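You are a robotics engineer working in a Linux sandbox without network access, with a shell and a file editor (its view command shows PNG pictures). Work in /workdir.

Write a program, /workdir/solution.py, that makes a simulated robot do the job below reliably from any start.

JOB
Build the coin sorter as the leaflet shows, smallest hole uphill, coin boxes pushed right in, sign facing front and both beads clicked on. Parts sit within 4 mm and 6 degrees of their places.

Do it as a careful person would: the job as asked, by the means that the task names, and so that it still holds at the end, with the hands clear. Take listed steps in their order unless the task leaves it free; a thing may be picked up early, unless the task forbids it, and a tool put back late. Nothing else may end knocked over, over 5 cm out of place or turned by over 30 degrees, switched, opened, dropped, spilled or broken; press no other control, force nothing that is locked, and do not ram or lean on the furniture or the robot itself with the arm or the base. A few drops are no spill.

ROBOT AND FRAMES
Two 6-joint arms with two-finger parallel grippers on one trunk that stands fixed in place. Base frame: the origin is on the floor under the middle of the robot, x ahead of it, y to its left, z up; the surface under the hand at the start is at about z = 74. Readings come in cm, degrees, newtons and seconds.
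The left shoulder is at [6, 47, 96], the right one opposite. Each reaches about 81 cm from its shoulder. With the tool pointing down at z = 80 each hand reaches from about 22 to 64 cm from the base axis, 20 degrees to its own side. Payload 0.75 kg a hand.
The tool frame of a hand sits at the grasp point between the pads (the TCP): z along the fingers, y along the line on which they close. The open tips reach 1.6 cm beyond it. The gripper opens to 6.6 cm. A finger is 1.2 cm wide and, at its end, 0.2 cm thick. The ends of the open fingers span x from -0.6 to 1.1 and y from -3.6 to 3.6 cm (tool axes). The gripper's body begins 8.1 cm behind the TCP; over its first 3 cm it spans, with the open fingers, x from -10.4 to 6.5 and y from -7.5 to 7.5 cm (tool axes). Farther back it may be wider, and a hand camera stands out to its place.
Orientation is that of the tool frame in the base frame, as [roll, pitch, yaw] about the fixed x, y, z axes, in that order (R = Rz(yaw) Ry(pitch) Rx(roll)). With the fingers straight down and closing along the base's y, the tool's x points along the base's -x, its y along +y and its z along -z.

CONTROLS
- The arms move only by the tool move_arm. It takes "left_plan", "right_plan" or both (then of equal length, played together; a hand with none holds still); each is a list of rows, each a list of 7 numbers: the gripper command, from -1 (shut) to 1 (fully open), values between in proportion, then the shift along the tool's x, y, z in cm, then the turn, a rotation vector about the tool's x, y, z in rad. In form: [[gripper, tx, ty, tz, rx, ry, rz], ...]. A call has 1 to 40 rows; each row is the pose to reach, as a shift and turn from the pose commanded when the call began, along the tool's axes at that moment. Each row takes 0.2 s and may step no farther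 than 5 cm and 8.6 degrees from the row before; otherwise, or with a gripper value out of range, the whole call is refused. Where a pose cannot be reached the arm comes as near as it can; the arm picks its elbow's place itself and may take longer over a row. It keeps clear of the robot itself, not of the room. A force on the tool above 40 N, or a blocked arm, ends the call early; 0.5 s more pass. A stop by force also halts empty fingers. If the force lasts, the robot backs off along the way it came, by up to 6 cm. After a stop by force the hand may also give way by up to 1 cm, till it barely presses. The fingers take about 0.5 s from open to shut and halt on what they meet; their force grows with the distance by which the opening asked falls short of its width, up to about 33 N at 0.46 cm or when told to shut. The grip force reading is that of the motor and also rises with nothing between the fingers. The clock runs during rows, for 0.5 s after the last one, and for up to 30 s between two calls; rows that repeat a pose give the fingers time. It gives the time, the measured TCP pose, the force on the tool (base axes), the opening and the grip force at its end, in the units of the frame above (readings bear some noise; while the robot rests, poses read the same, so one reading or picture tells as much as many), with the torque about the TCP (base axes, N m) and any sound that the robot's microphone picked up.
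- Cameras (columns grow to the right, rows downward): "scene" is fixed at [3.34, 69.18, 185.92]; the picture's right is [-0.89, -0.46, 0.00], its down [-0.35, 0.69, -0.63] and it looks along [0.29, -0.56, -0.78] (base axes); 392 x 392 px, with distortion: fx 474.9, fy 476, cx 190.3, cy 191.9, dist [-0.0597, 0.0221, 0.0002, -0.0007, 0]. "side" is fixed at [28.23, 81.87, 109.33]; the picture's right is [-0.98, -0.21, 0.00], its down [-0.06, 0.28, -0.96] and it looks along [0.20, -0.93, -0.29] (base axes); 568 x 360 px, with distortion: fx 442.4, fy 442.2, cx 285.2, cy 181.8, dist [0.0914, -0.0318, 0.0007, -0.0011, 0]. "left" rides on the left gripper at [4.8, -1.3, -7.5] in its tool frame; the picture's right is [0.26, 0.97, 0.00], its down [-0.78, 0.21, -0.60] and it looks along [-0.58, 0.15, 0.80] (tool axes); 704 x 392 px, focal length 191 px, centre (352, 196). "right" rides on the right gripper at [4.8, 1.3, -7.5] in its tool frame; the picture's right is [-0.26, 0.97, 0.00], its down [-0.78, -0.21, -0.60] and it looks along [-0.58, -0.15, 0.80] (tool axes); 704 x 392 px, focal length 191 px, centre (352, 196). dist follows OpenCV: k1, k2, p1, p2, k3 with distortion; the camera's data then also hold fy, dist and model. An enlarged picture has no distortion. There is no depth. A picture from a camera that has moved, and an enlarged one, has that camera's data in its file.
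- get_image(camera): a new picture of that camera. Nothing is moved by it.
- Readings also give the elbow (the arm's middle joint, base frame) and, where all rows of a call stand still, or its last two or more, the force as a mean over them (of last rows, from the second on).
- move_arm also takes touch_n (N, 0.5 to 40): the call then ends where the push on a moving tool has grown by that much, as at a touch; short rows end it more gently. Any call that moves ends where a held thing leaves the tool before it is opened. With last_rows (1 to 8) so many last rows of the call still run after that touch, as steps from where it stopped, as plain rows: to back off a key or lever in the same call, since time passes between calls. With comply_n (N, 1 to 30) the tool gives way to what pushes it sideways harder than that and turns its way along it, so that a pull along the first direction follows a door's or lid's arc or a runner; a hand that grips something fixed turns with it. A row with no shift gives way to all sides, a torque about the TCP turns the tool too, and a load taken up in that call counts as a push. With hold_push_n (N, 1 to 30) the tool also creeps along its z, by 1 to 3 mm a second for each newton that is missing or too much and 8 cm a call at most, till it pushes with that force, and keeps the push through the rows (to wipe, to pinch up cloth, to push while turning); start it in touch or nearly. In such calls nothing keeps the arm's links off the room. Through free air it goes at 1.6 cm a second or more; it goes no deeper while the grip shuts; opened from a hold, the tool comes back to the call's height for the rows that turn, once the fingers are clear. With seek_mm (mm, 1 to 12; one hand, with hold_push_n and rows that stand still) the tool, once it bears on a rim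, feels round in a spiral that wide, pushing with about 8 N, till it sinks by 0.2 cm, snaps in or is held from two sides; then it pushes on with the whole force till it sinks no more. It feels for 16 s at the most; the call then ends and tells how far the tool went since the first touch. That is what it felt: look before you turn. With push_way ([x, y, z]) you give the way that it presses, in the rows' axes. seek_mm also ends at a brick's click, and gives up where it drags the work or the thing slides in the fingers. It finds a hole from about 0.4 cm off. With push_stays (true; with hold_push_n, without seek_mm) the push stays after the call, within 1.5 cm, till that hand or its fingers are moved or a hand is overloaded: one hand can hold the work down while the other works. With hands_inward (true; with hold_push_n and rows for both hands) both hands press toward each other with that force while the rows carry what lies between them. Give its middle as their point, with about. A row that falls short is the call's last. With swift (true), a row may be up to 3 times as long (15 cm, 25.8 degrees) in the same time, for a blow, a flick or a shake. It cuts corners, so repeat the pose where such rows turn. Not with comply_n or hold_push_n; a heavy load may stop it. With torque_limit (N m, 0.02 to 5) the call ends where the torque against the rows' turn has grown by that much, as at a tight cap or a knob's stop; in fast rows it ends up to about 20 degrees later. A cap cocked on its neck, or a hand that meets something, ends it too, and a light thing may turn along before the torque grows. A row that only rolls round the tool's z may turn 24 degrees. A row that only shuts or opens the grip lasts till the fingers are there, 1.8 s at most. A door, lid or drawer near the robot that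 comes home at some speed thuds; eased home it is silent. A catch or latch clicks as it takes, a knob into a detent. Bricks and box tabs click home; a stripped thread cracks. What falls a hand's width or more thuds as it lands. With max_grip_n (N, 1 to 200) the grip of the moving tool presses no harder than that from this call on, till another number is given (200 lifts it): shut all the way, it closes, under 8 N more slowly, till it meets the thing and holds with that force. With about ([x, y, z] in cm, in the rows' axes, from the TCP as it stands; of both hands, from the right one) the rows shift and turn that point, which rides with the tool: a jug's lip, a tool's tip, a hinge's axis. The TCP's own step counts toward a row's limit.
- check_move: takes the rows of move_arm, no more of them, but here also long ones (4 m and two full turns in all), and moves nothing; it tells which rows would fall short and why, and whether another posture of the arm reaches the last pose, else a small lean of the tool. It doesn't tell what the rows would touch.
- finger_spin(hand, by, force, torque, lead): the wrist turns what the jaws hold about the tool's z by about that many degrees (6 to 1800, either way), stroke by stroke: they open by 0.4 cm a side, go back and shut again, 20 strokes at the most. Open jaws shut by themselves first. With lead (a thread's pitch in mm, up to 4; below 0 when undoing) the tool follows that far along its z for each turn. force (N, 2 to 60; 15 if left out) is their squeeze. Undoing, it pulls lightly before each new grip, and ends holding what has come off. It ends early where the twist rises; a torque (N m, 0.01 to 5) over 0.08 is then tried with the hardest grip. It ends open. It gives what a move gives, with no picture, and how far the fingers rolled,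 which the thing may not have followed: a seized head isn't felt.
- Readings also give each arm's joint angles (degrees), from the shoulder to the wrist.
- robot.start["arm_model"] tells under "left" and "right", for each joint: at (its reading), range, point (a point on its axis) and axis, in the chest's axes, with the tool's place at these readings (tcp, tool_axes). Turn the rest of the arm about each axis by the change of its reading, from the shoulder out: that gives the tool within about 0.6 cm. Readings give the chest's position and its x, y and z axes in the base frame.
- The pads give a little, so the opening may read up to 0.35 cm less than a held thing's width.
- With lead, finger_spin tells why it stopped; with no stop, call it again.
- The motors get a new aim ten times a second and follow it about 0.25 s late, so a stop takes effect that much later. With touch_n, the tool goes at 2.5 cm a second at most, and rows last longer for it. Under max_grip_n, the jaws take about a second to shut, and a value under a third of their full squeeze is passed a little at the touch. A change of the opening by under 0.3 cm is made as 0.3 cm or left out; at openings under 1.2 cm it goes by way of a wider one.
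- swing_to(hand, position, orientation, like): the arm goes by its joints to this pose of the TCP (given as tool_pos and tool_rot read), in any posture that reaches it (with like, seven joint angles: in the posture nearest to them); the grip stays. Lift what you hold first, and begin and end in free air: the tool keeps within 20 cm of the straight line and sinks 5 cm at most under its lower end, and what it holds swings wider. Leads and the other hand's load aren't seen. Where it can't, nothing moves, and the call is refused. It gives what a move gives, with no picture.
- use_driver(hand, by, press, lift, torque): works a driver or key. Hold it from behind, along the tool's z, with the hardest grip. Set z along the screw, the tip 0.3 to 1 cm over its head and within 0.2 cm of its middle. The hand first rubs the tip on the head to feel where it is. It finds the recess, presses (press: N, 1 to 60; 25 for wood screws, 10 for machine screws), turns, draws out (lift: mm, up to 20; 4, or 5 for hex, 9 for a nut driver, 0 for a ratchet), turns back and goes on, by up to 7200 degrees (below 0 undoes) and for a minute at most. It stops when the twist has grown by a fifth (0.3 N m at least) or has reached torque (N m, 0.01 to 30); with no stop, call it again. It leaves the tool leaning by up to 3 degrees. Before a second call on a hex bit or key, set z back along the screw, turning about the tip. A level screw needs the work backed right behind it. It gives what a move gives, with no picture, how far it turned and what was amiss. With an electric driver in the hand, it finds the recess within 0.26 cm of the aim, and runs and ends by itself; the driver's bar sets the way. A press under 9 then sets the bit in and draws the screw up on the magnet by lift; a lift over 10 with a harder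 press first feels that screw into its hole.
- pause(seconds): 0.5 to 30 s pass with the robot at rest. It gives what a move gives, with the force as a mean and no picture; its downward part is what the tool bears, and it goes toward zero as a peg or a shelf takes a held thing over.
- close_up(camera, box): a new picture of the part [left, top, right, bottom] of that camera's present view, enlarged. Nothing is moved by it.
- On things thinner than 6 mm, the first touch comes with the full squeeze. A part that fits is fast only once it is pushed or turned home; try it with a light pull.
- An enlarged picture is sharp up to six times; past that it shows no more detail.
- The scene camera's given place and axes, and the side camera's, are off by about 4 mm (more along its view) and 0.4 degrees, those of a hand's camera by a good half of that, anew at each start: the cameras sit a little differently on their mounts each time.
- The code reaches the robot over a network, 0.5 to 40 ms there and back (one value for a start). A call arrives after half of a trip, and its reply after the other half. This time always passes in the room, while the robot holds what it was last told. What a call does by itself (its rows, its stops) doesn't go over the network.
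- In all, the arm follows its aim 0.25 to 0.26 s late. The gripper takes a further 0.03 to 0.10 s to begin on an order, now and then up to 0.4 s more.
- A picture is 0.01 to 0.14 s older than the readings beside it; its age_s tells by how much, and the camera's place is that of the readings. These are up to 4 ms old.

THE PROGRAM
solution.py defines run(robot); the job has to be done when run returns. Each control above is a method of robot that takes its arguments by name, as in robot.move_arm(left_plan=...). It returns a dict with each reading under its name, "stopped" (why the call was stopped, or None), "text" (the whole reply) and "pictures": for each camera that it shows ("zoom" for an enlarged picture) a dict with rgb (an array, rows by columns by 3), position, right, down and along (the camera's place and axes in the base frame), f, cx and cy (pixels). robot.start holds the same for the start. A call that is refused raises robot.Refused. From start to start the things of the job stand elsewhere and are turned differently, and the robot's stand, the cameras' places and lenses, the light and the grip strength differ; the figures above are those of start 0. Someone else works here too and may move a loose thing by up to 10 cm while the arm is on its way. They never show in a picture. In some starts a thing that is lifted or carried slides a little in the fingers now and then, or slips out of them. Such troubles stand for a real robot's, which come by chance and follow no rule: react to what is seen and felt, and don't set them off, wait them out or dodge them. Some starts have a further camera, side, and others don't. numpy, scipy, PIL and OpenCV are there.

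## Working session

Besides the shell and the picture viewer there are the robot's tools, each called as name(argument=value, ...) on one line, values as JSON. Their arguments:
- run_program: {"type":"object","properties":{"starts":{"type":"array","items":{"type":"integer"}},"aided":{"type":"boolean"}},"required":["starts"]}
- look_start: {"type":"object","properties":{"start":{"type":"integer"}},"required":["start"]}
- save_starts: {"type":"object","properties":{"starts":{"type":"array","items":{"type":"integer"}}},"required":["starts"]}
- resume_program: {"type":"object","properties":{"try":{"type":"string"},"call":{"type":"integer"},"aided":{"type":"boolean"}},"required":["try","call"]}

Start 0 reads:
clock: 0.0
left_tool_pos: [35.36, 1.26, 95.42]
left_tool_rot: [179.3, -0.5, 179.9]
left_wrist_force: [-0.5, 0.0, -0.9]
left_wrist_torque: [-0.04, 0.0, 0.04]
left_grip_width: 6.61
left_finger_force: 0.0
left_joint angles: [57.3, 42.6, 0.0, 44.8, 0.1, 93.5, 57.2]
left_elbow: [19.39, 26.2, 114.02]
right_tool_pos: [40.33, -28.87, 98.1]
right_tool_rot: [-179.7, -0.5, -179.9]
right_wrist_force: [0.7, 0.3, 0.7]
right_wrist_torque: [-0.03, -0.03, -0.01]
right_grip_width: 6.61
right_finger_force: 0.1
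right_joint angles: [27.9, 7.5, 0.0, 95.8, 0.0, 77.3, 27.7]
right_elbow: [14.72, -42.41, 125.01]
chest position: [0.01, -0.0, 95.99]
chest axes: [[1.0, 0.0, 0.0], [0.0, 1.0, 0.0], [0.0, 0.0, 1.0]]
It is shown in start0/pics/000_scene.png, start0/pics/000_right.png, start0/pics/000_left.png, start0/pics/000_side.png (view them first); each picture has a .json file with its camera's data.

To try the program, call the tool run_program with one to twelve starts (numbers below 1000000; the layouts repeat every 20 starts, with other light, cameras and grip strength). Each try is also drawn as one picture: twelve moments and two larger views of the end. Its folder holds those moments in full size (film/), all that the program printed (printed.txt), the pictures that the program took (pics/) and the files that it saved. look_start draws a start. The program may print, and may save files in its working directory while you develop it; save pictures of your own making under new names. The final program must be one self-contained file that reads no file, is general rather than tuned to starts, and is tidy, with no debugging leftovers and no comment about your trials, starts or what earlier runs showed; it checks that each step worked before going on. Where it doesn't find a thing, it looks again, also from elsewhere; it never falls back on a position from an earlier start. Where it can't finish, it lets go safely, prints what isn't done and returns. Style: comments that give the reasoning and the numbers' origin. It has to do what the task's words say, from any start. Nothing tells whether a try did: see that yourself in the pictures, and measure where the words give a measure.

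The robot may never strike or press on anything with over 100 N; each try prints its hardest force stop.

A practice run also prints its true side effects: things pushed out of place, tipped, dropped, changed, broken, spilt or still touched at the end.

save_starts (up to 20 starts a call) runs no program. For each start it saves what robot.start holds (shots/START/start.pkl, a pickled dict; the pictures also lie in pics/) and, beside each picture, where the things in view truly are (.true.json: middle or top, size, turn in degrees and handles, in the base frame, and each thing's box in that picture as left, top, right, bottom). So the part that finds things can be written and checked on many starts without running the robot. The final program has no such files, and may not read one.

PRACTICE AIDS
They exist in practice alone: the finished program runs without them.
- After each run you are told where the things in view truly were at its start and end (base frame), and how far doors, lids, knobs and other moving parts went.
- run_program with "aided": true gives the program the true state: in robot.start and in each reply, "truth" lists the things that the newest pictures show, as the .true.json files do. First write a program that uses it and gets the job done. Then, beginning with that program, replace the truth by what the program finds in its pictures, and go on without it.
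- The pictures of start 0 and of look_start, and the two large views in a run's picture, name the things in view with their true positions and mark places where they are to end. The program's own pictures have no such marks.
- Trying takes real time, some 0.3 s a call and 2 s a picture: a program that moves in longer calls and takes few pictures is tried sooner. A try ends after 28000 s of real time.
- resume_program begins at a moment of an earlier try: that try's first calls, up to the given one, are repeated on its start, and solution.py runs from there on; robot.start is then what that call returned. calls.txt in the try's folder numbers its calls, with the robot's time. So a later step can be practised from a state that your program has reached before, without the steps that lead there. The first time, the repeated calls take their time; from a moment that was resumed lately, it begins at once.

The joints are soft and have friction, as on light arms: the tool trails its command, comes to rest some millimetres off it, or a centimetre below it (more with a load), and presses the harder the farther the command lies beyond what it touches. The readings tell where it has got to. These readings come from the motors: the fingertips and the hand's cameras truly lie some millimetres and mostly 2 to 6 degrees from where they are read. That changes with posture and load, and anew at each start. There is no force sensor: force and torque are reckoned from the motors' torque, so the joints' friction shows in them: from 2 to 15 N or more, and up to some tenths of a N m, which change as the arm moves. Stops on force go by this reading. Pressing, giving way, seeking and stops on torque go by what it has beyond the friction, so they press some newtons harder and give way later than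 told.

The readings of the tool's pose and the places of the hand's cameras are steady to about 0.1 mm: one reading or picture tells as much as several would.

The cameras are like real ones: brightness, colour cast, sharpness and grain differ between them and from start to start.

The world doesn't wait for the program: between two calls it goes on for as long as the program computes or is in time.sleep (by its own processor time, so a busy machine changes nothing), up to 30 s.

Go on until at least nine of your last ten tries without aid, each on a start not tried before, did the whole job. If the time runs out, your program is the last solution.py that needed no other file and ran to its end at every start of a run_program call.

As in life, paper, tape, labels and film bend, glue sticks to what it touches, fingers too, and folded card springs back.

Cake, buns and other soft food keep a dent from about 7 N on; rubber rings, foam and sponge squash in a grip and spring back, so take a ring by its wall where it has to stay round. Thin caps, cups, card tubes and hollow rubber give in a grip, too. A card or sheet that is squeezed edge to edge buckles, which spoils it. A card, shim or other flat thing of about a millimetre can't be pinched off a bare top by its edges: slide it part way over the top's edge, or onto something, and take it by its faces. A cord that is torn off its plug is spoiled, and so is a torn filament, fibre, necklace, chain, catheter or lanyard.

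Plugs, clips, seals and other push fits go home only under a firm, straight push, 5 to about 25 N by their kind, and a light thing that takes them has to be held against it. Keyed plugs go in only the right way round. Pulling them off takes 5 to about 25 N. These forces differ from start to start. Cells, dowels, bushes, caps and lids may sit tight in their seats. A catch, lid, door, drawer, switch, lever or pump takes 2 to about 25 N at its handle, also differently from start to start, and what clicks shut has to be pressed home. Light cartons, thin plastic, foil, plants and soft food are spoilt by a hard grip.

```bash
cd /workdir; ls -laR . | head -50; cat start0/pics/*.json; nproc; free -g; python3 -c "import numpy, scipy, cv2, PIL; print(numpy.__version__, scipy.__version__, cv2.__version__, PIL.__version__)"; pip list 2>/dev/null
```

```text
.:
total 16
drwxr-xr-x  4 agent agent 4096 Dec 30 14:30 .
drwxr-xr-x 22 root  root  4096 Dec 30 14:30 ..
drwxr-xr-x  2 agent agent 4096 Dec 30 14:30 pics
drwxr-xr-x  3 agent agent 4096 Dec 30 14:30 start0

./pics:
total 8
drwxr-xr-x 2 agent agent 4096 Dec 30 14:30 .
drwxr-xr-x 4 agent agent 4096 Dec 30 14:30 ..

./start0:
total 12
drwxr-xr-x 3 agent agent 4096 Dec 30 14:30 .
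drwxr-xr-x 4 agent agent 4096 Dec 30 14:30 ..
drwxr-xr-x 2 agent agent 4096 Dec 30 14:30 pics

./start0/pics:
total 1464
drwxr-xr-x 2 agent agent   4096 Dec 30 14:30 .
drwxr-xr-x 3 agent agent   4096 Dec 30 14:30 ..
-rw-r--r-- 1 agent agent    196 Jan  1  1970 000_left.json
-rw-r--r-- 1 agent agent 452240 Jan  1  1970 000_left.png
-rw-r--r-- 1 agent agent    196 Jan  1  1970 000_right.json
-rw-r--r-- 1 agent agent 421557 Jan  1  1970 000_right.png
-rw-r--r-- 1 agent agent    275 Jan  1  1970 000_scene.json
-rw-r--r-- 1 agent agent 247285 Jan  1  1970 000_scene.png
-rw-r--r-- 1 agent agent    276 Jan  1  1970 000_side.json
-rw-r--r-- 1 agent agent 345395 Jan  1  1970 000_side.png
{"position": [30.71, -0.13, 102.98], "right": [-0.2556, 0.9667, 0.0146], "down": [0.7804, 0.1973, 0.5933], "along": [0.5706, 0.1631, -0.8048], "f": 190.9, "cx": 352.0, "cy": 196.0, "age_s": 0.026}{"position": [35.67, -27.6, 105.57], "right": [0.2543, 0.967, -0.0069], "down": [0.7807, -0.201, 0.5917], "along": [0.5709, -0.1559, -0.8061], "f": 190.9, "cx": 352.0, "cy": 196.0, "age_s": 0.036}{"position": [3.34, 69.18, 185.92], "right": [-0.8902, -0.4556, 0.0], "down": [-0.3533, 0.6902, -0.6315], "along": [0.2877, -0.5622, -0.7754], "f": 474.9, "cx": 190.3, "cy": 191.9, "fy": 476.0, "dist": [-0.0597, 0.0221, 0.0002, -0.0007, 0], "model": "radial", "age_s": 0.023}{"position": [28.23, 81.87, 109.33], "right": [-0.9773, -0.2118, 0.0], "down": [-0.0617, 0.2847, -0.9566], "along": [0.2026, -0.9349, -0.2913], "f": 442.4, "cx": 285.2, "cy": 181.8, "fy": 442.2, "dist": [0.0914, -0.0318, 0.0007, -0.0011, 0], "model": "radial", "age_s": 0.048}2
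               total        used        free      shared  buff/cache   available
Mem:               3           0           3           0           0           3
Swap:              0           0           0
2.3.5 1.16.1 4.12.0 12.3.0
```

View /workdir/start0/pics/000_scene.png

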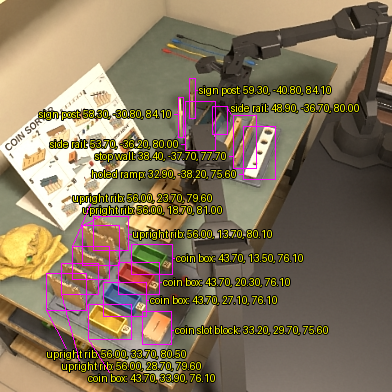

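View /workdir/start0/pics/000_right.png

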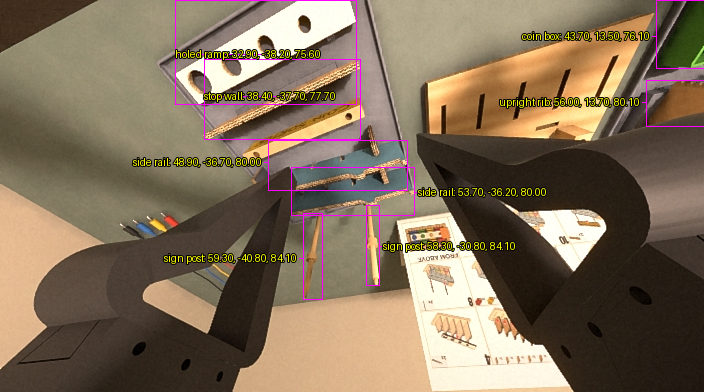

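View /workdir/start0/pics/000_left.png

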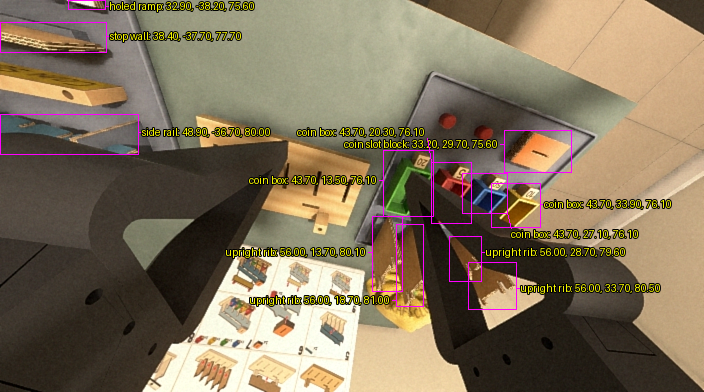

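View /workdir/start0/pics/000_side.png

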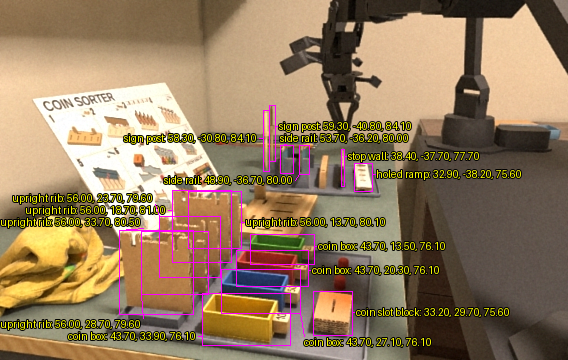

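save_starts(starts=[0,1,2,3,4,5,6,7,8,9,10,11,12,13,14,15,16,17,18,19])

```text
shots/0: start.pkl, pics/000_scene.true.json, pics/000_right.true.json, pics/000_left.true.json, pics/000_side.true.json
shots/1: start.pkl, pics/000_scene.true.json, pics/000_right.true.json, pics/000_left.true.json, pics/000_side.true.json
shots/2: start.pkl, pics/000_scene.true.json, pics/000_right.true.json, pics/000_left.true.json, pics/000_side.true.json
shots/3: start.pkl, pics/000_scene.true.json, pics/000_right.true.json, pics/000_left.true.json, pics/000_side.true.json
shots/4: start.pkl, pics/000_scene.true.json, pics/000_right.true.json, pics/000_left.true.json, pics/000_side.true.json
shots/5: start.pkl, pics/000_scene.true.json, pics/000_right.true.json, pics/000_left.true.json, pics/000_side.true.json
shots/6: start.pkl, pics/000_scene.true.json, pics/000_right.true.json, pics/000_left.true.json, pics/000_side.true.json
shots/7: start.pkl, pics/000_scene.true.json, pics/000_right.true.json, pics/000_left.true.json, pics/000_side.true.json
shots/8: start.pkl, pics/000_scene.true.json, pics/000_right.true.json, pics/000_left.true.json, pics/000_side.true.json
shots/9: start.pkl, pics/000_scene.true.json, pics/000_right.true.json, pics/000_left.true.json, pics/000_side.true.json
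shots/10: start.pkl, pics/000_scene.true.json, pics/000_right.true.json, pics/000_left.true.json, pics/000_side.true.json
shots/11: start.pkl, pics/000_scene.true.json, pics/000_right.true.json, pics/000_left.true.json, pics/000_side.true.json
shots/12: start.pkl, pics/000_scene.true.json, pics/000_right.true.json, pics/000_left.true.json, pics/000_side.true.json
shots/13: start.pkl, pics/000_scene.true.json, pics/000_right.true.json, pics/000_left.true.json, pics/000_side.true.json
shots/14: start.pkl, pics/000_scene.true.json, pics/000_right.true.json, pics/000_left.true.json, pics/000_side.true.json
shots/15: start.pkl, pics/000_scene.true.json, pics/000_right.true.json, pics/000_left.true.json, pics/000_side.true.json
shots/16: start.pkl, pics/000_scene.true.json, pics/000_right.true.json, pics/000_left.true.json, pics/000_side.true.json
shots/17: start.pkl, pics/000_scene.true.json, pics/000_right.true.json, pics/000_left.true.json, pics/000_side.true.json
shots/18: start.pkl, pics/000_scene.true.json, pics/000_right.true.json, pics/000_left.true.json, pics/000_side.true.json
shots/19: start.pkl, pics/000_scene.true.json, pics/000_right.true.json, pics/000_left.true.json, pics/000_side.true.json
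```

look_start(start=1)

```text
clock: 0.0
left_tool_pos: [37.54, 64.96, 101.83]
left_tool_rot: [-179.1, -1.9, -180.0]
left_wrist_force: [-0.3, -0.3, 0.5]
left_wrist_torque: [0.03, -0.03, 0.02]
left_grip_width: 6.61
left_finger_force: 0.0
left_joint angles: [-29.6, 2.5, 0.0, 95.0, -0.2, 84.6, -29.6]
left_elbow: [12.29, 50.61, 125.7]
right_tool_pos: [43.23, -38.14, 99.33]
right_tool_rot: [-179.9, -0.6, -179.8]
right_wrist_force: [0.2, -0.2, 0.4]
right_wrist_torque: [0.04, -0.01, 0.01]
right_grip_width: 6.61
right_finger_force: 0.1
right_joint angles: [13.4, 6.0, 0.0, 95.4, 0.0, 79.2, 13.2]
right_elbow: [14.8, -44.9, 125.2]
chest position: [-0.01, 0.0, 96.0]
chest axes: [[1.0, 0.0, 0.0], [0.0, 1.0, 0.0], [0.0, 0.0, 1.0]]
pictures: runs/002_start1/pics/000_scene.png, runs/002_start1/pics/000_right.png, runs/002_start1/pics/000_left.png, runs/002_start1/pics/000_side.png
```

```bash
cd /workdir; ls shots/0 shots/0/pics; cat shots/0/pics/000_scene.true.json; echo; python3 -c "
import pickle
d=pickle.load(open('shots/0/start.pkl','rb'))
for k,v in d.items():
    if k=='pictures':
        for c,p in v.items(): print(c,{a:(b if a!='rgb' else b.shape) for a,b in p.items()})
    else: print(k,repr(v))
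"; for i in $(seq 0 19); do ls shots/$i/pics | tr '\n' ' '; echo; done
```

```text
shots/0:
pics
start.pkl

shots/0/pics:
000_left.json
000_left.png
000_left.true.json
000_right.json
000_right.png
000_right.true.json
000_scene.json
000_scene.png
000_scene.true.json
000_side.json
000_side.png
000_side.true.json
{"time_s": 0.0, "things": [{"name": "stop wall", "centre": [38.4, -37.7, 77.7], "size": [21.4, 0.6, 6.3], "yaw": -85.0, "tilt": 0, "foot_top_z": [74.6, 80.9], "box": [233, 115, 256, 168]}, {"name": "upright rib", "centre": [56.0, 18.7, 81.0], "size": [0.6, 9.2, 12.8], "yaw": -90.0, "tilt": 0, "foot_top_z": [74.6, 87.4], "box": [82, 225, 119, 265]}, {"name": "upright rib", "centre": [56.0, 33.7, 80.5], "size": [0.6, 9.2, 11.9], "yaw": -90.0, "tilt": 0, "foot_top_z": [74.6, 86.5], "box": [46, 273, 86, 310]}, {"name": "upright rib", "centre": [56.0, 13.7, 80.1], "size": [0.6, 9.2, 11.0], "yaw": -90.0, "tilt": 0, "foot_top_z": [74.6, 85.6], "box": [93, 216, 128, 250]}, {"name": "upright rib", "centre": [56.0, 23.7, 79.6], "size": [0.6, 9.2, 10.1], "yaw": -90.0, "tilt": 0, "foot_top_z": [74.6, 84.7], "box": [72, 246, 109, 279]}, {"name": "upright rib", "centre": [56.0, 28.7, 79.6], "size": [0.6, 9.2, 10.0], "yaw": -90.0, "tilt": 0, "foot_top_z": [74.6, 84.6], "box": [61, 263, 98, 294]}, {"name": "holed ramp", "centre": [32.9, -38.2, 75.6], "size": [23.6, 3.8, 0.9], "yaw": -85.0, "tilt": 0, "foot_top_z": [75.2, 76.1], "box": [243, 126, 275, 179]}, {"name": "side rail", "centre": [53.7, -36.2, 80.0], "size": [25.3, 0.6, 10.3], "yaw": -85.0, "tilt": 0, "foot_top_z": [74.9, 85.2], "box": [185, 101, 215, 150]}, {"name": "side rail", "centre": [48.9, -36.7, 80.0], "size": [25.3, 0.6, 10.3], "yaw": -85.0, "tilt": 0, "foot_top_z": [74.9, 85.2], "box": [212, 106, 227, 134]}, {"name":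 "coin slot block", "centre": [33.2, 29.7, 75.6], "size": [4.4, 6.4, 2.4], "yaw": 0.0, "tilt": 0, "foot_top_z": [74.4, 76.8], "box": [142, 311, 171, 344]}, {"name": "coin box", "centre": [43.7, 20.3, 76.1], "size": [4.3, 10.8, 3.4], "yaw": -90.0, "tilt": 0, "foot_top_z": [74.4, 77.8], "box": [118, 262, 159, 294]}, {"name": "coin box", "centre": [43.7, 33.9, 76.1], "size": [4.3, 10.8, 3.4], "yaw": -90.0, "tilt": 0, "foot_top_z": [74.4, 77.8], "box": [88, 304, 131, 339]}, {"name": "coin box", "centre": [43.7, 13.5, 76.1], "size": [4.3, 10.8, 3.4], "yaw": -90.0, "tilt": 0, "foot_top_z": [74.4, 77.8], "box": [131, 244, 172, 274]}, {"name": "coin box", "centre": [43.7, 27.1, 76.1], "size": [4.3, 10.8, 3.4], "yaw": -90.0, "tilt": 0, "foot_top_z": [74.4, 77.8], "box": [103, 282, 146, 316]}, {"name": "sign post", "centre": [58.3, -30.8, 84.1], "size": [1.6, 1.6, 19.5], "yaw": -85.0, "tilt": 0, "foot_top_z": [74.4, 93.9], "box": [178, 97, 183, 137]}, {"name": "sign post", "centre": [59.3, -40.8, 84.1], "size": [1.6, 1.6, 19.5], "yaw": -85.0, "tilt": 0, "foot_top_z": [74.4, 93.9], "box": [189, 78, 195, 118]}]}
stopped None
text 'clock: 0.0\nleft_tool_pos: [35.36, 1.26, 95.42]\nleft_tool_rot: [179.3, -0.5, 179.9]\nleft_wrist_force: [-0.5, 0.0, -0.9]\nleft_wrist_torque: [-0.04, 0.0, 0.04]\nleft_grip_width: 6.61\nleft_finger_force: 0.0\nleft_joint angles: [57.3, 42.6, 0.0, 44.8, 0.1, 93.5, 57.2]\nleft_elbow: [19.39, 26.2, 114.02]\nright_tool_pos: [40.33, -28.87, 98.1]\nright_tool_rot: [-179.7, -0.5, -179.9]\nright_wrist_force: [0.7, 0.3, 0.7]\nright_wrist_torque: [-0.03, -0.03, -0.01]\nright_grip_width: 6.61\nright_finger_force: 0.1\nright_joint angles: [27.9, 7.5, 0.0, 95.8, 0.0, 77.3, 27.7]\nright_elbow: [14.72, -42.41, 125.01]\nchest position: [0.01, -0.0, 95.99]\nchest axes: [[1.0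, 0.0, 0.0], [0.0, 1.0, 0.0], [0.0, 0.0, 1.0]]'
clock 0.0
left_tool_pos [35.36, 1.26, 95.42]
left_tool_rot [179.3, -0.5, 179.9]
left_wrist_force [-0.5, 0.0, -0.9]
left_wrist_torque [-0.04, 0.0, 0.04]
left_grip_width 6.61
left_finger_force 0.0
left_joint angles [57.3, 42.6, 0.0, 44.8, 0.1, 93.5, 57.2]
left_elbow [19.39, 26.2, 114.02]
right_tool_pos [40.33, -28.87, 98.1]
right_tool_rot [-179.7, -0.5, -179.9]
right_wrist_force [0.7, 0.3, 0.7]
right_wrist_torque [-0.03, -0.03, -0.01]
right_grip_width 6.61
right_finger_force 0.1
right_joint angles [27.9, 7.5, 0.0, 95.8, 0.0, 77.3, 27.7]
right_elbow [14.72, -42.41, 125.01]
chest position [0.01, -0.0, 95.99]
chest axes [[1.0, 0.0, 0.0], [0.0, 1.0, 0.0], [0.0, 0.0, 1.0]]
scene {'position': array([  3.34,  69.18, 185.92]), 'right': array([-0.8902, -0.4556,  0.    ]), 'down': array([-0.3533,  0.6902, -0.6315]), 'along': array([ 0.2877, -0.5622, -0.7754]), 'f': 474.9, 'cx': 190.3, 'cy': 191.9, 'fy': 476.0, 'dist': array([-0.0597,  0.0221,  0.0002, -0.0007,  0.    ]), 'model': 'radial', 'age_s': 0.023, 'rgb': (392, 392, 3)}
right {'position': array([ 35.67, -27.6 , 105.57]), 'right': array([ 0.2543,  0.967 , -0.0069]), 'down': array([ 0.7807, -0.201 ,  0.5917]), 'along': array([ 0.5709, -0.1559, -0.8061]), 'f': 190.9, 'cx': 352.0, 'cy': 196.0, 'age_s': 0.036, 'rgb': (392, 704, 3)}
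left {'position': array([ 30.71,  -0.13, 102.98]), 'right': array([-0.2556,  0.9667,  0.0146]), 'down': array([0.7804, 0.1973, 0.5933]), 'along': array([ 0.5706,  0.1631, -0.8048]), 'f': 190.9, 'cx': 352.0, 'cy': 196.0, 'age_s': 0.026, 'rgb': (392, 704, 3)}
side {'position': array([ 28.23,  81.87, 109.33]), 'right': array([-0.9773, -0.2118,  0.    ]), 'down': array([-0.0617,  0.2847, -0.9566]), 'along': array([ 0.2026, -0.9349, -0.2913]), 'f': 442.4, 'cx': 285.2, 'cy': 181.8, 'fy': 442.2, 'dist': array([ 0.0914, -0.0318,  0.0007, -0.0011,  0.    ]), 'model': 'radial', 'age_s': 0.048, 'rgb': (360, 568, 3)}
arm_model {'left': {'at': [57.27, 42.62, 0.0, 44.81, 0.08, 93.5, 57.17], 'range': [[-175.0, 175.0], [-104.0, 70.0], [0.0, 0.0], [2.0, 178.0], [-175.0, 175.0], [-105.0, 126.0], [-175.0, 175.0]], 'point': [[6.0, 47.0, -4.8], [6.0, 47.0, 0.0], [6.0, 47.0, 0.0], [19.35, 26.23, 18.04], [30.16, 9.42, 18.94], [35.56, 1.01, 19.39], [35.46, 1.15, 8.91]], 'axis': [[0.0, 0.0, -1.0], [0.8412, 0.5407, 0.0], [0.0, 0.0, 0.0], [0.8412, 0.5407, 0.0], [-0.5402, 0.8403, -0.0448], [0.8412, 0.5407, -0.0013], [0.0099, -0.0129, 0.9999]], 'slides': [False, False, False, False, False, False, False], 'tcp': [35.37, 1.27, -0.59], 'tool_axes': [[-1.0, 0.0009, 0.0091], [0.001, 0.9999, 0.0129], [-0.0091, 0.0129, -0.9999]]}, 'right': {'at': [27.85, 7.51, 0.0, 95.77, -0.01, 77.33, 27.74], 'range': [[-175.0, 175.0], [-104.0, 70.0], [0.0, 0.0], [2.0, 178.0], [-175.0, 175.0], [-105.0, 126.0], [-175.0, 175.0]], 'point': [[6.0, -47.0, -4.81], [6.0, -47.0, 0.0], [6.0, -47.0, 0.0], [14.69, -42.41, 28.96], [31.9, -33.32, 24.37], [40.5, -28.77, 22.07], [40.4, -28.82, 11.6]], 'axis': [[0.0, 0.0, 1.0], [-0.4672, 0.8842, 0.0], [0.0, 0.0, 0.0], [-0.4672, 0.8842, 0.0], [0.8605, 0.4547, -0.2297], [-0.4672, 0.8841, -0.0001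], [-0.0094, -0.0051, -0.9999]], 'slides': [False, False, False, False, False, False, False], 'tcp': [40.32, -28.87, 2.1], 'tool_axes': [[-1.0, -0.0011, 0.0086], [-0.0011, 1.0, -0.0051], [-0.0086, -0.0051, -1.0]]}}
000_left.json 000_left.png 000_left.true.json 000_right.json 000_right.png 000_right.true.json 000_scene.json 000_scene.png 000_scene.true.json 000_side.json 000_side.png 000_side.true.json 
000_left.json 000_left.png 000_left.true.json 000_right.json 000_right.png 000_right.true.json 000_scene.json 000_scene.png 000_scene.true.json 000_side.json 000_side.png 000_side.true.json 
000_left.json 000_left.png 000_left.true.json 000_right.json 000_right.png 000_right.true.json 000_scene.json 000_scene.png 000_scene.true.json 000_side.json 000_side.png 000_side.true.json 
000_left.json 000_left.png 000_left.true.json 000_right.json 000_right.png 000_right.true.json 000_scene.json 000_scene.png 000_scene.true.json 000_side.json 000_side.png 000_side.true.json 
000_left.json 000_left.png 000_left.true.json 000_right.json 000_right.png 000_right.true.json 000_scene.json 000_scene.png 000_scene.true.json 000_side.json 000_side.png 000_side.true.json 
000_left.json 000_left.png 000_left.true.json 000_right.json 000_right.png 000_right.true.json 000_scene.json 000_scene.png 000_scene.true.json 000_side.json 000_side.png 000_side.true.json 
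000_left.json 000_left.png 000_left.true.json 000_right.json 000_right.png 000_right.true.json 000_scene.json 000_scene.png 000_scene.true.json 000_side.json 000_side.png 000_side.true.json 
000_left.json 000_left.png 000_left.true.json 000_right.json 000_right.png 000_right.true.json 000_scene.json 000_scene.png 000_scene.true.json 000_side.json 000_side.png 000_side.true.json 
000_left.json 000_left.png 000_left.true.json 000_right.json 000_right.png 000_right.true.json 000_scene.json 000_scene.png 000_scene.true.json 000_side.json 000_side.png 000_side.true.json 
000_left.json 000_left.png 000_left.true.json 000_right.json 000_right.png 000_right.true.json 000_scene.json 000_scene.png 000_scene.true.json 000_side.json 000_side.png 000_side.true.json 
000_left.json 000_left.png 000_left.true.json 000_right.json 000_right.png 000_right.true.json 000_scene.json 000_scene.png 000_scene.true.json 000_side.json 000_side.png 000_side.true.json 
000_left.json 000_left.png 000_left.true.json 000_right.json 000_right.png 000_right.true.json 000_scene.json 000_scene.png 000_scene.true.json 000_side.json 000_side.png 000_side.true.json 
000_left.json 000_left.png 000_left.true.json 000_right.json 000_right.png 000_right.true.json 000_scene.json 000_scene.png 000_scene.true.json 000_side.json 000_side.png 000_side.true.json 
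000_left.json 000_left.png 000_left.true.json 000_right.json 000_right.png 000_right.true.json 000_scene.json 000_scene.png 000_scene.true.json 000_side.json 000_side.png 000_side.true.json 
000_left.json 000_left.png 000_left.true.json 000_right.json 000_right.png 000_right.true.json 000_scene.json 000_scene.png 000_scene.true.json 000_side.json 000_side.png 000_side.true.json 
000_left.json 000_left.png 000_left.true.json 000_right.json 000_right.png 000_right.true.json 000_scene.json 000_scene.png 000_scene.true.json 000_side.json 000_side.png 000_side.true.json 
000_left.json 000_left.png 000_left.true.json 000_right.json 000_right.png 000_right.true.json 000_scene.json 000_scene.png 000_scene.true.json 000_side.json 000_side.png 000_side.true.json 
000_left.json 000_left.png 000_left.true.json 000_right.json 000_right.png 000_right.true.json 000_scene.json 000_scene.png 000_scene.true.json 000_side.json 000_side.png 000_side.true.json 
000_left.json 000_left.png 000_left.true.json 000_right.json 000_right.png 000_right.true.json 000_scene.json 000_scene.png 000_scene.true.json 000_side.json 000_side.png 000_side.true.json 
000_left.json 000_left.png 000_left.true.json 000_right.json 000_right.png 000_right.true.json 000_scene.json 000_scene.png 000_scene.true.json 000_side.json 000_side.png 000_side.true.json 
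```

View /workdir/runs/002_start1/pics/000_scene.png

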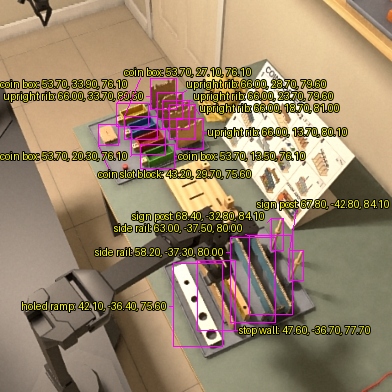

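```bash
cd /workdir; cat > tr.py <<'E'
import json,glob,pickle,sys
for i in range(20):
    th={}
    for f in glob.glob(f'shots/{i}/pics/*.true.json'):
        for t in json.load(open(f))['things']:
            th[(t['name'],tuple(t['centre']))]=t
    d=pickle.load(open(f'shots/{i}/start.pkl','rb'))
    print('== start',i,'L',d['left_tool_pos'],'R',d['right_tool_pos'],'chest',d['chest position'],'scene',d['pictures']['scene']['position'],d['pictures']['scene']['rgb'].shape, 'side',d['pictures']['side']['position'] if 'side' in d['pictures'] else None, d['pictures']['left']['rgb'].shape,d['pictures']['left']['f'])
    if i<4 or len(sys.argv)>1:
      for k in sorted(th):
        t=th[k]; print('   ',t['name'],t['centre'],t['size'],t['yaw'],t['foot_top_z'],{a:b for a,b in t.items() if a not in('name','centre','size','yaw','foot_top_z','box','tilt')})
E
python3 tr.py
```

```text
== start 0 L [35.36, 1.26, 95.42] R [40.33, -28.87, 98.1] chest [0.01, -0.0, 95.99] scene [  3.34  69.18 185.92] (392, 392, 3) side [ 28.23  81.87 109.33] (392, 704, 3) 190.9
    coin box [43.7, 13.5, 76.1] [4.3, 10.8, 3.4] -90.0 [74.4, 77.8] {}
    coin box [43.7, 20.3, 76.1] [4.3, 10.8, 3.4] -90.0 [74.4, 77.8] {}
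    coin box [43.7, 27.1, 76.1] [4.3, 10.8, 3.4] -90.0 [74.4, 77.8] {}
    coin box [43.7, 33.9, 76.1] [4.3, 10.8, 3.4] -90.0 [74.4, 77.8] {}
    coin slot block [33.2, 29.7, 75.6] [4.4, 6.4, 2.4] 0.0 [74.4, 76.8] {}
    holed ramp [32.9, -38.2, 75.6] [23.6, 3.8, 0.9] -85.0 [75.2, 76.1] {}
    side rail [48.9, -36.7, 80.0] [25.3, 0.6, 10.3] -85.0 [74.9, 85.2] {}
    side rail [53.7, -36.2, 80.0] [25.3, 0.6, 10.3] -85.0 [74.9, 85.2] {}
    sign post [58.3, -30.8, 84.1] [1.6, 1.6, 19.5] -85.0 [74.4, 93.9] {}
    sign post [59.3, -40.8, 84.1] [1.6, 1.6, 19.5] -85.0 [74.4, 93.9] {}
    stop wall [38.4, -37.7, 77.7] [21.4, 0.6, 6.3] -85.0 [74.6, 80.9] {}
    upright rib [56.0, 13.7, 80.1] [0.6, 9.2, 11.0] -90.0 [74.6, 85.6] {}
    upright rib [56.0, 18.7, 81.0] [0.6, 9.2, 12.8] -90.0 [74.6, 87.4] {}
    upright rib [56.0, 23.7, 79.6] [0.6, 9.2, 10.1] -90.0 [74.6, 84.7] {}
    upright rib [56.0, 28.7, 79.6] [0.6, 9.2, 10.0] -90.0 [74.6, 84.6] {}
    upright rib [56.0, 33.7, 80.5] [0.6, 9.2, 11.9] -90.0 [74.6, 86.5] {}
== start 1 L [37.54, 64.96, 101.83] R [43.23, -38.14, 99.33] chest [-0.01, 0.0, 96.0] scene [ 18.01 -78.34 198.16] (392, 392, 3) side [ 87.58  97.48 130.97] (392, 704, 3) 190.9
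    coin box [53.7, 13.5, 76.1] [4.3, 10.8, 3.4] -90.0 [74.4, 77.8] {}
    coin box [53.7, 20.3, 76.1] [4.3, 10.8, 3.4] -90.0 [74.4, 77.8] {}
    coin box [53.7, 27.1, 76.1] [4.3, 10.8, 3.4] -90.0 [74.4, 77.8] {}
    coin box [53.7, 33.9, 76.1] [4.3, 10.8, 3.4] -90.0 [74.4, 77.8] {}
    coin slot block [43.2, 29.7, 75.6] [4.4, 6.4, 2.4] 0.0 [74.4, 76.8] {}
    holed ramp [42.1, -36.4, 75.6] [23.6, 3.8, 0.9] -93.0 [75.2, 76.1] {}
    side rail [58.2, -37.3, 80.0] [25.3, 0.6, 10.3] -93.0 [74.9, 85.2] {}
    side rail [63.0, -37.5, 80.0] [25.3, 0.6, 10.3] -93.0 [74.9, 85.2] {}
    sign post [67.8, -42.8, 84.1] [1.6, 1.6, 19.5] -93.0 [74.4, 93.9] {}
    sign post [68.4, -32.8, 84.1] [1.6, 1.6, 19.5] -93.0 [74.4, 93.9] {}
    stop wall [47.6, -36.7, 77.7] [21.4, 0.6, 6.3] -93.0 [74.6, 80.9] {}
    upright rib [66.0, 13.7, 80.1] [0.6, 9.2, 11.0] -90.0 [74.6, 85.6] {}
    upright rib [66.0, 18.7, 81.0] [0.6, 9.2, 12.8] -90.0 [74.6, 87.4] {}
    upright rib [66.0, 23.7, 79.6] [0.6, 9.2, 10.1] -90.0 [74.6, 84.7] {}
    upright rib [66.0, 28.7, 79.6] [0.6, 9.2, 10.0] -90.0 [74.6, 84.6] {}
    upright rib [66.0, 33.7, 80.5] [0.6, 9.2, 11.9] -90.0 [74.6, 86.5] {}
== start 2 L [35.21, 4.34, 102.74] R [44.44, -39.51, 102.56] chest [-0.01, -0.0, 95.99] scene [-18.15  97.35 207.04] (392, 392, 3) side [ 13.76  77.04 114.11] (392, 704, 3) 190.9
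    coin box [43.7, 13.5, 76.1] [4.3, 10.8, 3.4] -90.0 [74.4, 77.8] {}
    coin box [43.7, 20.3, 76.1] [4.3, 10.8, 3.4] -90.0 [74.4, 77.8] {}
    coin box [43.7, 27.1, 76.1] [4.3, 10.8, 3.4] -90.0 [74.4, 77.8] {}
    coin box [43.7, 33.9, 76.1] [4.3, 10.8, 3.4] -90.0 [74.4, 77.8] {}
    coin slot block [33.2, 29.7, 75.6] [4.4, 6.4, 2.4] 0.0 [74.4, 76.8] {}
    holed ramp [32.5, -35.7, 75.6] [23.6, 3.8, 0.9] -90.0 [75.2, 76.1] {}
    side rail [48.6, -35.7, 80.0] [25.3, 0.6, 10.3] -90.0 [74.9, 85.2] {}
    side rail [53.4, -35.7, 80.0] [25.3, 0.6, 10.3] -90.0 [74.9, 85.2] {}
    sign post [58.5, -40.7, 84.1] [1.6, 1.6, 19.5] -90.0 [74.4, 93.9] {}
    sign post [58.5, -30.7, 84.1] [1.6, 1.6, 19.5] -90.0 [74.4, 93.9] {}
    stop wall [38.0, -35.7, 77.7] [21.4, 0.6, 6.3] -90.0 [74.6, 80.9] {}
    upright rib [56.0, 13.7, 80.1] [0.6, 9.2, 11.0] -90.0 [74.6, 85.6] {}
    upright rib [56.0, 18.7, 81.0] [0.6, 9.2, 12.8] -90.0 [74.6, 87.4] {}
    upright rib [56.0, 23.7, 79.6] [0.6, 9.2, 10.1] -90.0 [74.6, 84.7] {}
    upright rib [56.0, 28.7, 79.6] [0.6, 9.2, 10.0] -90.0 [74.6, 84.6] {}
    upright rib [56.0, 33.7, 80.5] [0.6, 9.2, 11.9] -90.0 [74.6, 86.5] {}
== start 3 L [37.4, 65.35, 104.07] R [35.31, -22.49, 105.84] chest [0.01, -0.02, 95.99] scene [ 52.18  94.32 151.25] (392, 392, 3) side [  2.81 -79.49 122.1 ] (392, 704, 3) 190.9
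    coin box [53.7, 13.5, 76.1] [4.3, 10.8, 3.4] -90.0 [74.4, 77.8] {}
    coin box [53.7, 20.3, 76.1] [4.3, 10.8, 3.4] -90.0 [74.4, 77.8] {}
    coin box [53.7, 27.1, 76.1] [4.3, 10.8, 3.4] -90.0 [74.4, 77.8] {}
    coin box [53.7, 33.9, 76.1] [4.3, 10.8, 3.4] -90.0 [74.4, 77.8] {}
    coin slot block [43.2, 29.7, 75.6] [4.4, 6.4, 2.4] 0.0 [74.4, 76.8] {}
    holed ramp [42.5, -35.7, 75.6] [23.6, 3.8, 0.9] -90.0 [75.2, 76.1] {}
    side rail [58.6, -35.7, 80.0] [25.3, 0.6, 10.3] -90.0 [74.9, 85.2] {}
    side rail [63.4, -35.7, 80.0] [25.3, 0.6, 10.3] -90.0 [74.9, 85.2] {}
    sign post [68.5, -40.7, 84.1] [1.6, 1.6, 19.5] -90.0 [74.4, 93.9] {}
    sign post [68.5, -30.7, 84.1] [1.6, 1.6, 19.5] -90.0 [74.4, 93.9] {}
    stop wall [48.0, -35.7, 77.7] [21.4, 0.6, 6.3] -90.0 [74.6, 80.9] {}
    upright rib [66.0, 13.7, 80.1] [0.6, 9.2, 11.0] -90.0 [74.6, 85.6] {}
    upright rib [66.0, 18.7, 81.0] [0.6, 9.2, 12.8] -90.0 [74.6, 87.4] {}
    upright rib [66.0, 23.7, 79.6] [0.6, 9.2, 10.1] -90.0 [74.6, 84.7] {}
    upright rib [66.0, 28.7, 79.6] [0.6, 9.2, 10.0] -90.0 [74.6, 84.6] {}
    upright rib [66.0, 33.7, 80.5] [0.6, 9.2, 11.9] -90.0 [74.6, 86.5] {}
== start 4 L [37.66, 64.57, 98.41] R [38.31, -25.08, 100.54] chest [0.01, 0.01, 96.01] scene [ 15.4   72.63 167.66] (392, 392, 3) side [ 96.77  88.62 132.5 ] (392, 704, 3) 190.9
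== start 5 L [35.35, 2.45, 100.01] R [30.43, -34.49, 99.43] chest [0.01, -0.01, 96.0] scene [-17.52 111.21 191.35] (392, 392, 3) side [  6.96  70.6  119.82] (392, 704, 3) 190.9
== start 6 L [35.18, 4.26, 100.47] R [40.87, -28.33, 100.99] chest [-0.01, 0.0, 95.99] scene [-13.7   73.42 226.48] (392, 392, 3) side [ 20.01  77.56 118.11] (392, 704, 3) 190.9
== start 7 L [37.93, 63.77, 94.0] R [38.55, -32.88, 107.37] chest [0.0, 0.0, 96.01] scene [ 37.72  84.33 160.93] (392, 392, 3) side [  3.11 101.97 109.4 ] (392, 704, 3) 190.9
== start 8 L [35.39, 0.74, 95.42] R [40.16, -32.31, 104.67] chest [-0.01, -0.01, 96.01] scene [ -0.71  73.28 172.19] (392, 392, 3) side [ 64.33  70.85 124.68] (392, 704, 3) 190.9
== start 9 L [28.42, -5.45, 95.4] R [39.85, -41.83, 100.95] chest [0.01, 0.01, 96.0] scene [ 18.25  34.99 164.57] (392, 392, 3) side [ -2.37 -91.74 123.27] (392, 704, 3) 190.9
== start 10 L [35.2, 3.92, 103.3] R [34.34, -32.8, 106.58] chest [-0.0, -0.01, 96.0] scene [ 23.81  39.69 165.73] (392, 392, 3) side [  4.82  68.54 115.35] (392, 704, 3) 190.9
== start 11 L [28.69, 3.9, 103.89] R [35.92, -30.08, 100.87] chest [-0.01, 0.01, 96.0] scene [ 38.85  51.42 162.55] (392, 392, 3) side [ 11.81  76.27 111.36] (392, 704, 3) 190.9
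== start 12 L [29.0, -0.86, 103.98] R [37.69, -35.26, 103.32] chest [0.0, 0.02, 96.0] scene [ 21.14 -67.34 163.83] (392, 392, 3) side [-28.18  42.43 127.27] (392, 704, 3) 190.9
== start 13 L [34.73, 6.94, 103.01] R [42.2, -37.21, 108.57] chest [0.0, -0.0, 95.99] scene [-44.03  80.29 204.94] (392, 392, 3) side [-29.82  45.91 113.75] (392, 704, 3) 190.9
== start 14 L [35.34, 1.45, 95.43] R [33.97, -24.34, 108.42] chest [-0.0, -0.0, 96.0] scene [-47.81  84.97 202.06] (392, 392, 3) side [ 10.56  75.45 120.33] (392, 704, 3) 190.9
== start 15 L [35.35, 1.4, 95.44] R [38.23, -42.35, 99.73] chest [0.0, 0.01, 96.01] scene [ 19.93 -69.61 157.93] (392, 392, 3) side [ 95.9   58.05 121.12] (392, 704, 3) 190.9
== start 16 L [37.31, 65.1, 96.55] R [38.81, -32.17, 99.33] chest [0.0, 0.01, 96.01] scene [ 12.14  53.08 177.36] (392, 392, 3) side [ -6.39  90.2  117.9 ] (392, 704, 3) 190.9
== start 17 L [28.53, 5.4, 106.36] R [37.53, -35.51, 108.71] chest [0.01, 0.0, 96.0] scene [ 11.47  37.43 165.76] (392, 392, 3) side [ 17.85  79.68 106.81] (392, 704, 3) 190.9
== start 18 L [35.4, 0.17, 95.45] R [38.68, -39.48, 104.2] chest [0.01, -0.0, 96.01] scene [ 76.31  56.8  140.31] (392, 392, 3) side [ 12.83  72.57 107.42] (392, 704, 3) 190.9
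== start 19 L [37.29, 65.21, 98.41] R [44.53, -32.48, 102.62] chest [-0.02, 0.01, 96.0] scene [ 38.8   91.1  153.78] (392, 392, 3) side [-33.43 -89.46 140.87] (392, 704, 3) 190.9
```

```bash
cd /workdir; python3 -c "
from PIL import Image
import pickle
W=Image.new('RGB',(392*5,392*4))
for i in range(20):
    d=pickle.load(open(f'shots/{i}/start.pkl','rb'))
    W.paste(Image.fromarray(d['pictures']['scene']['rgb']).resize((392,392)),(392*(i%5),392*(i//5)))
W.save('pics/scenes.png')
"
```

```text
(no output)
```

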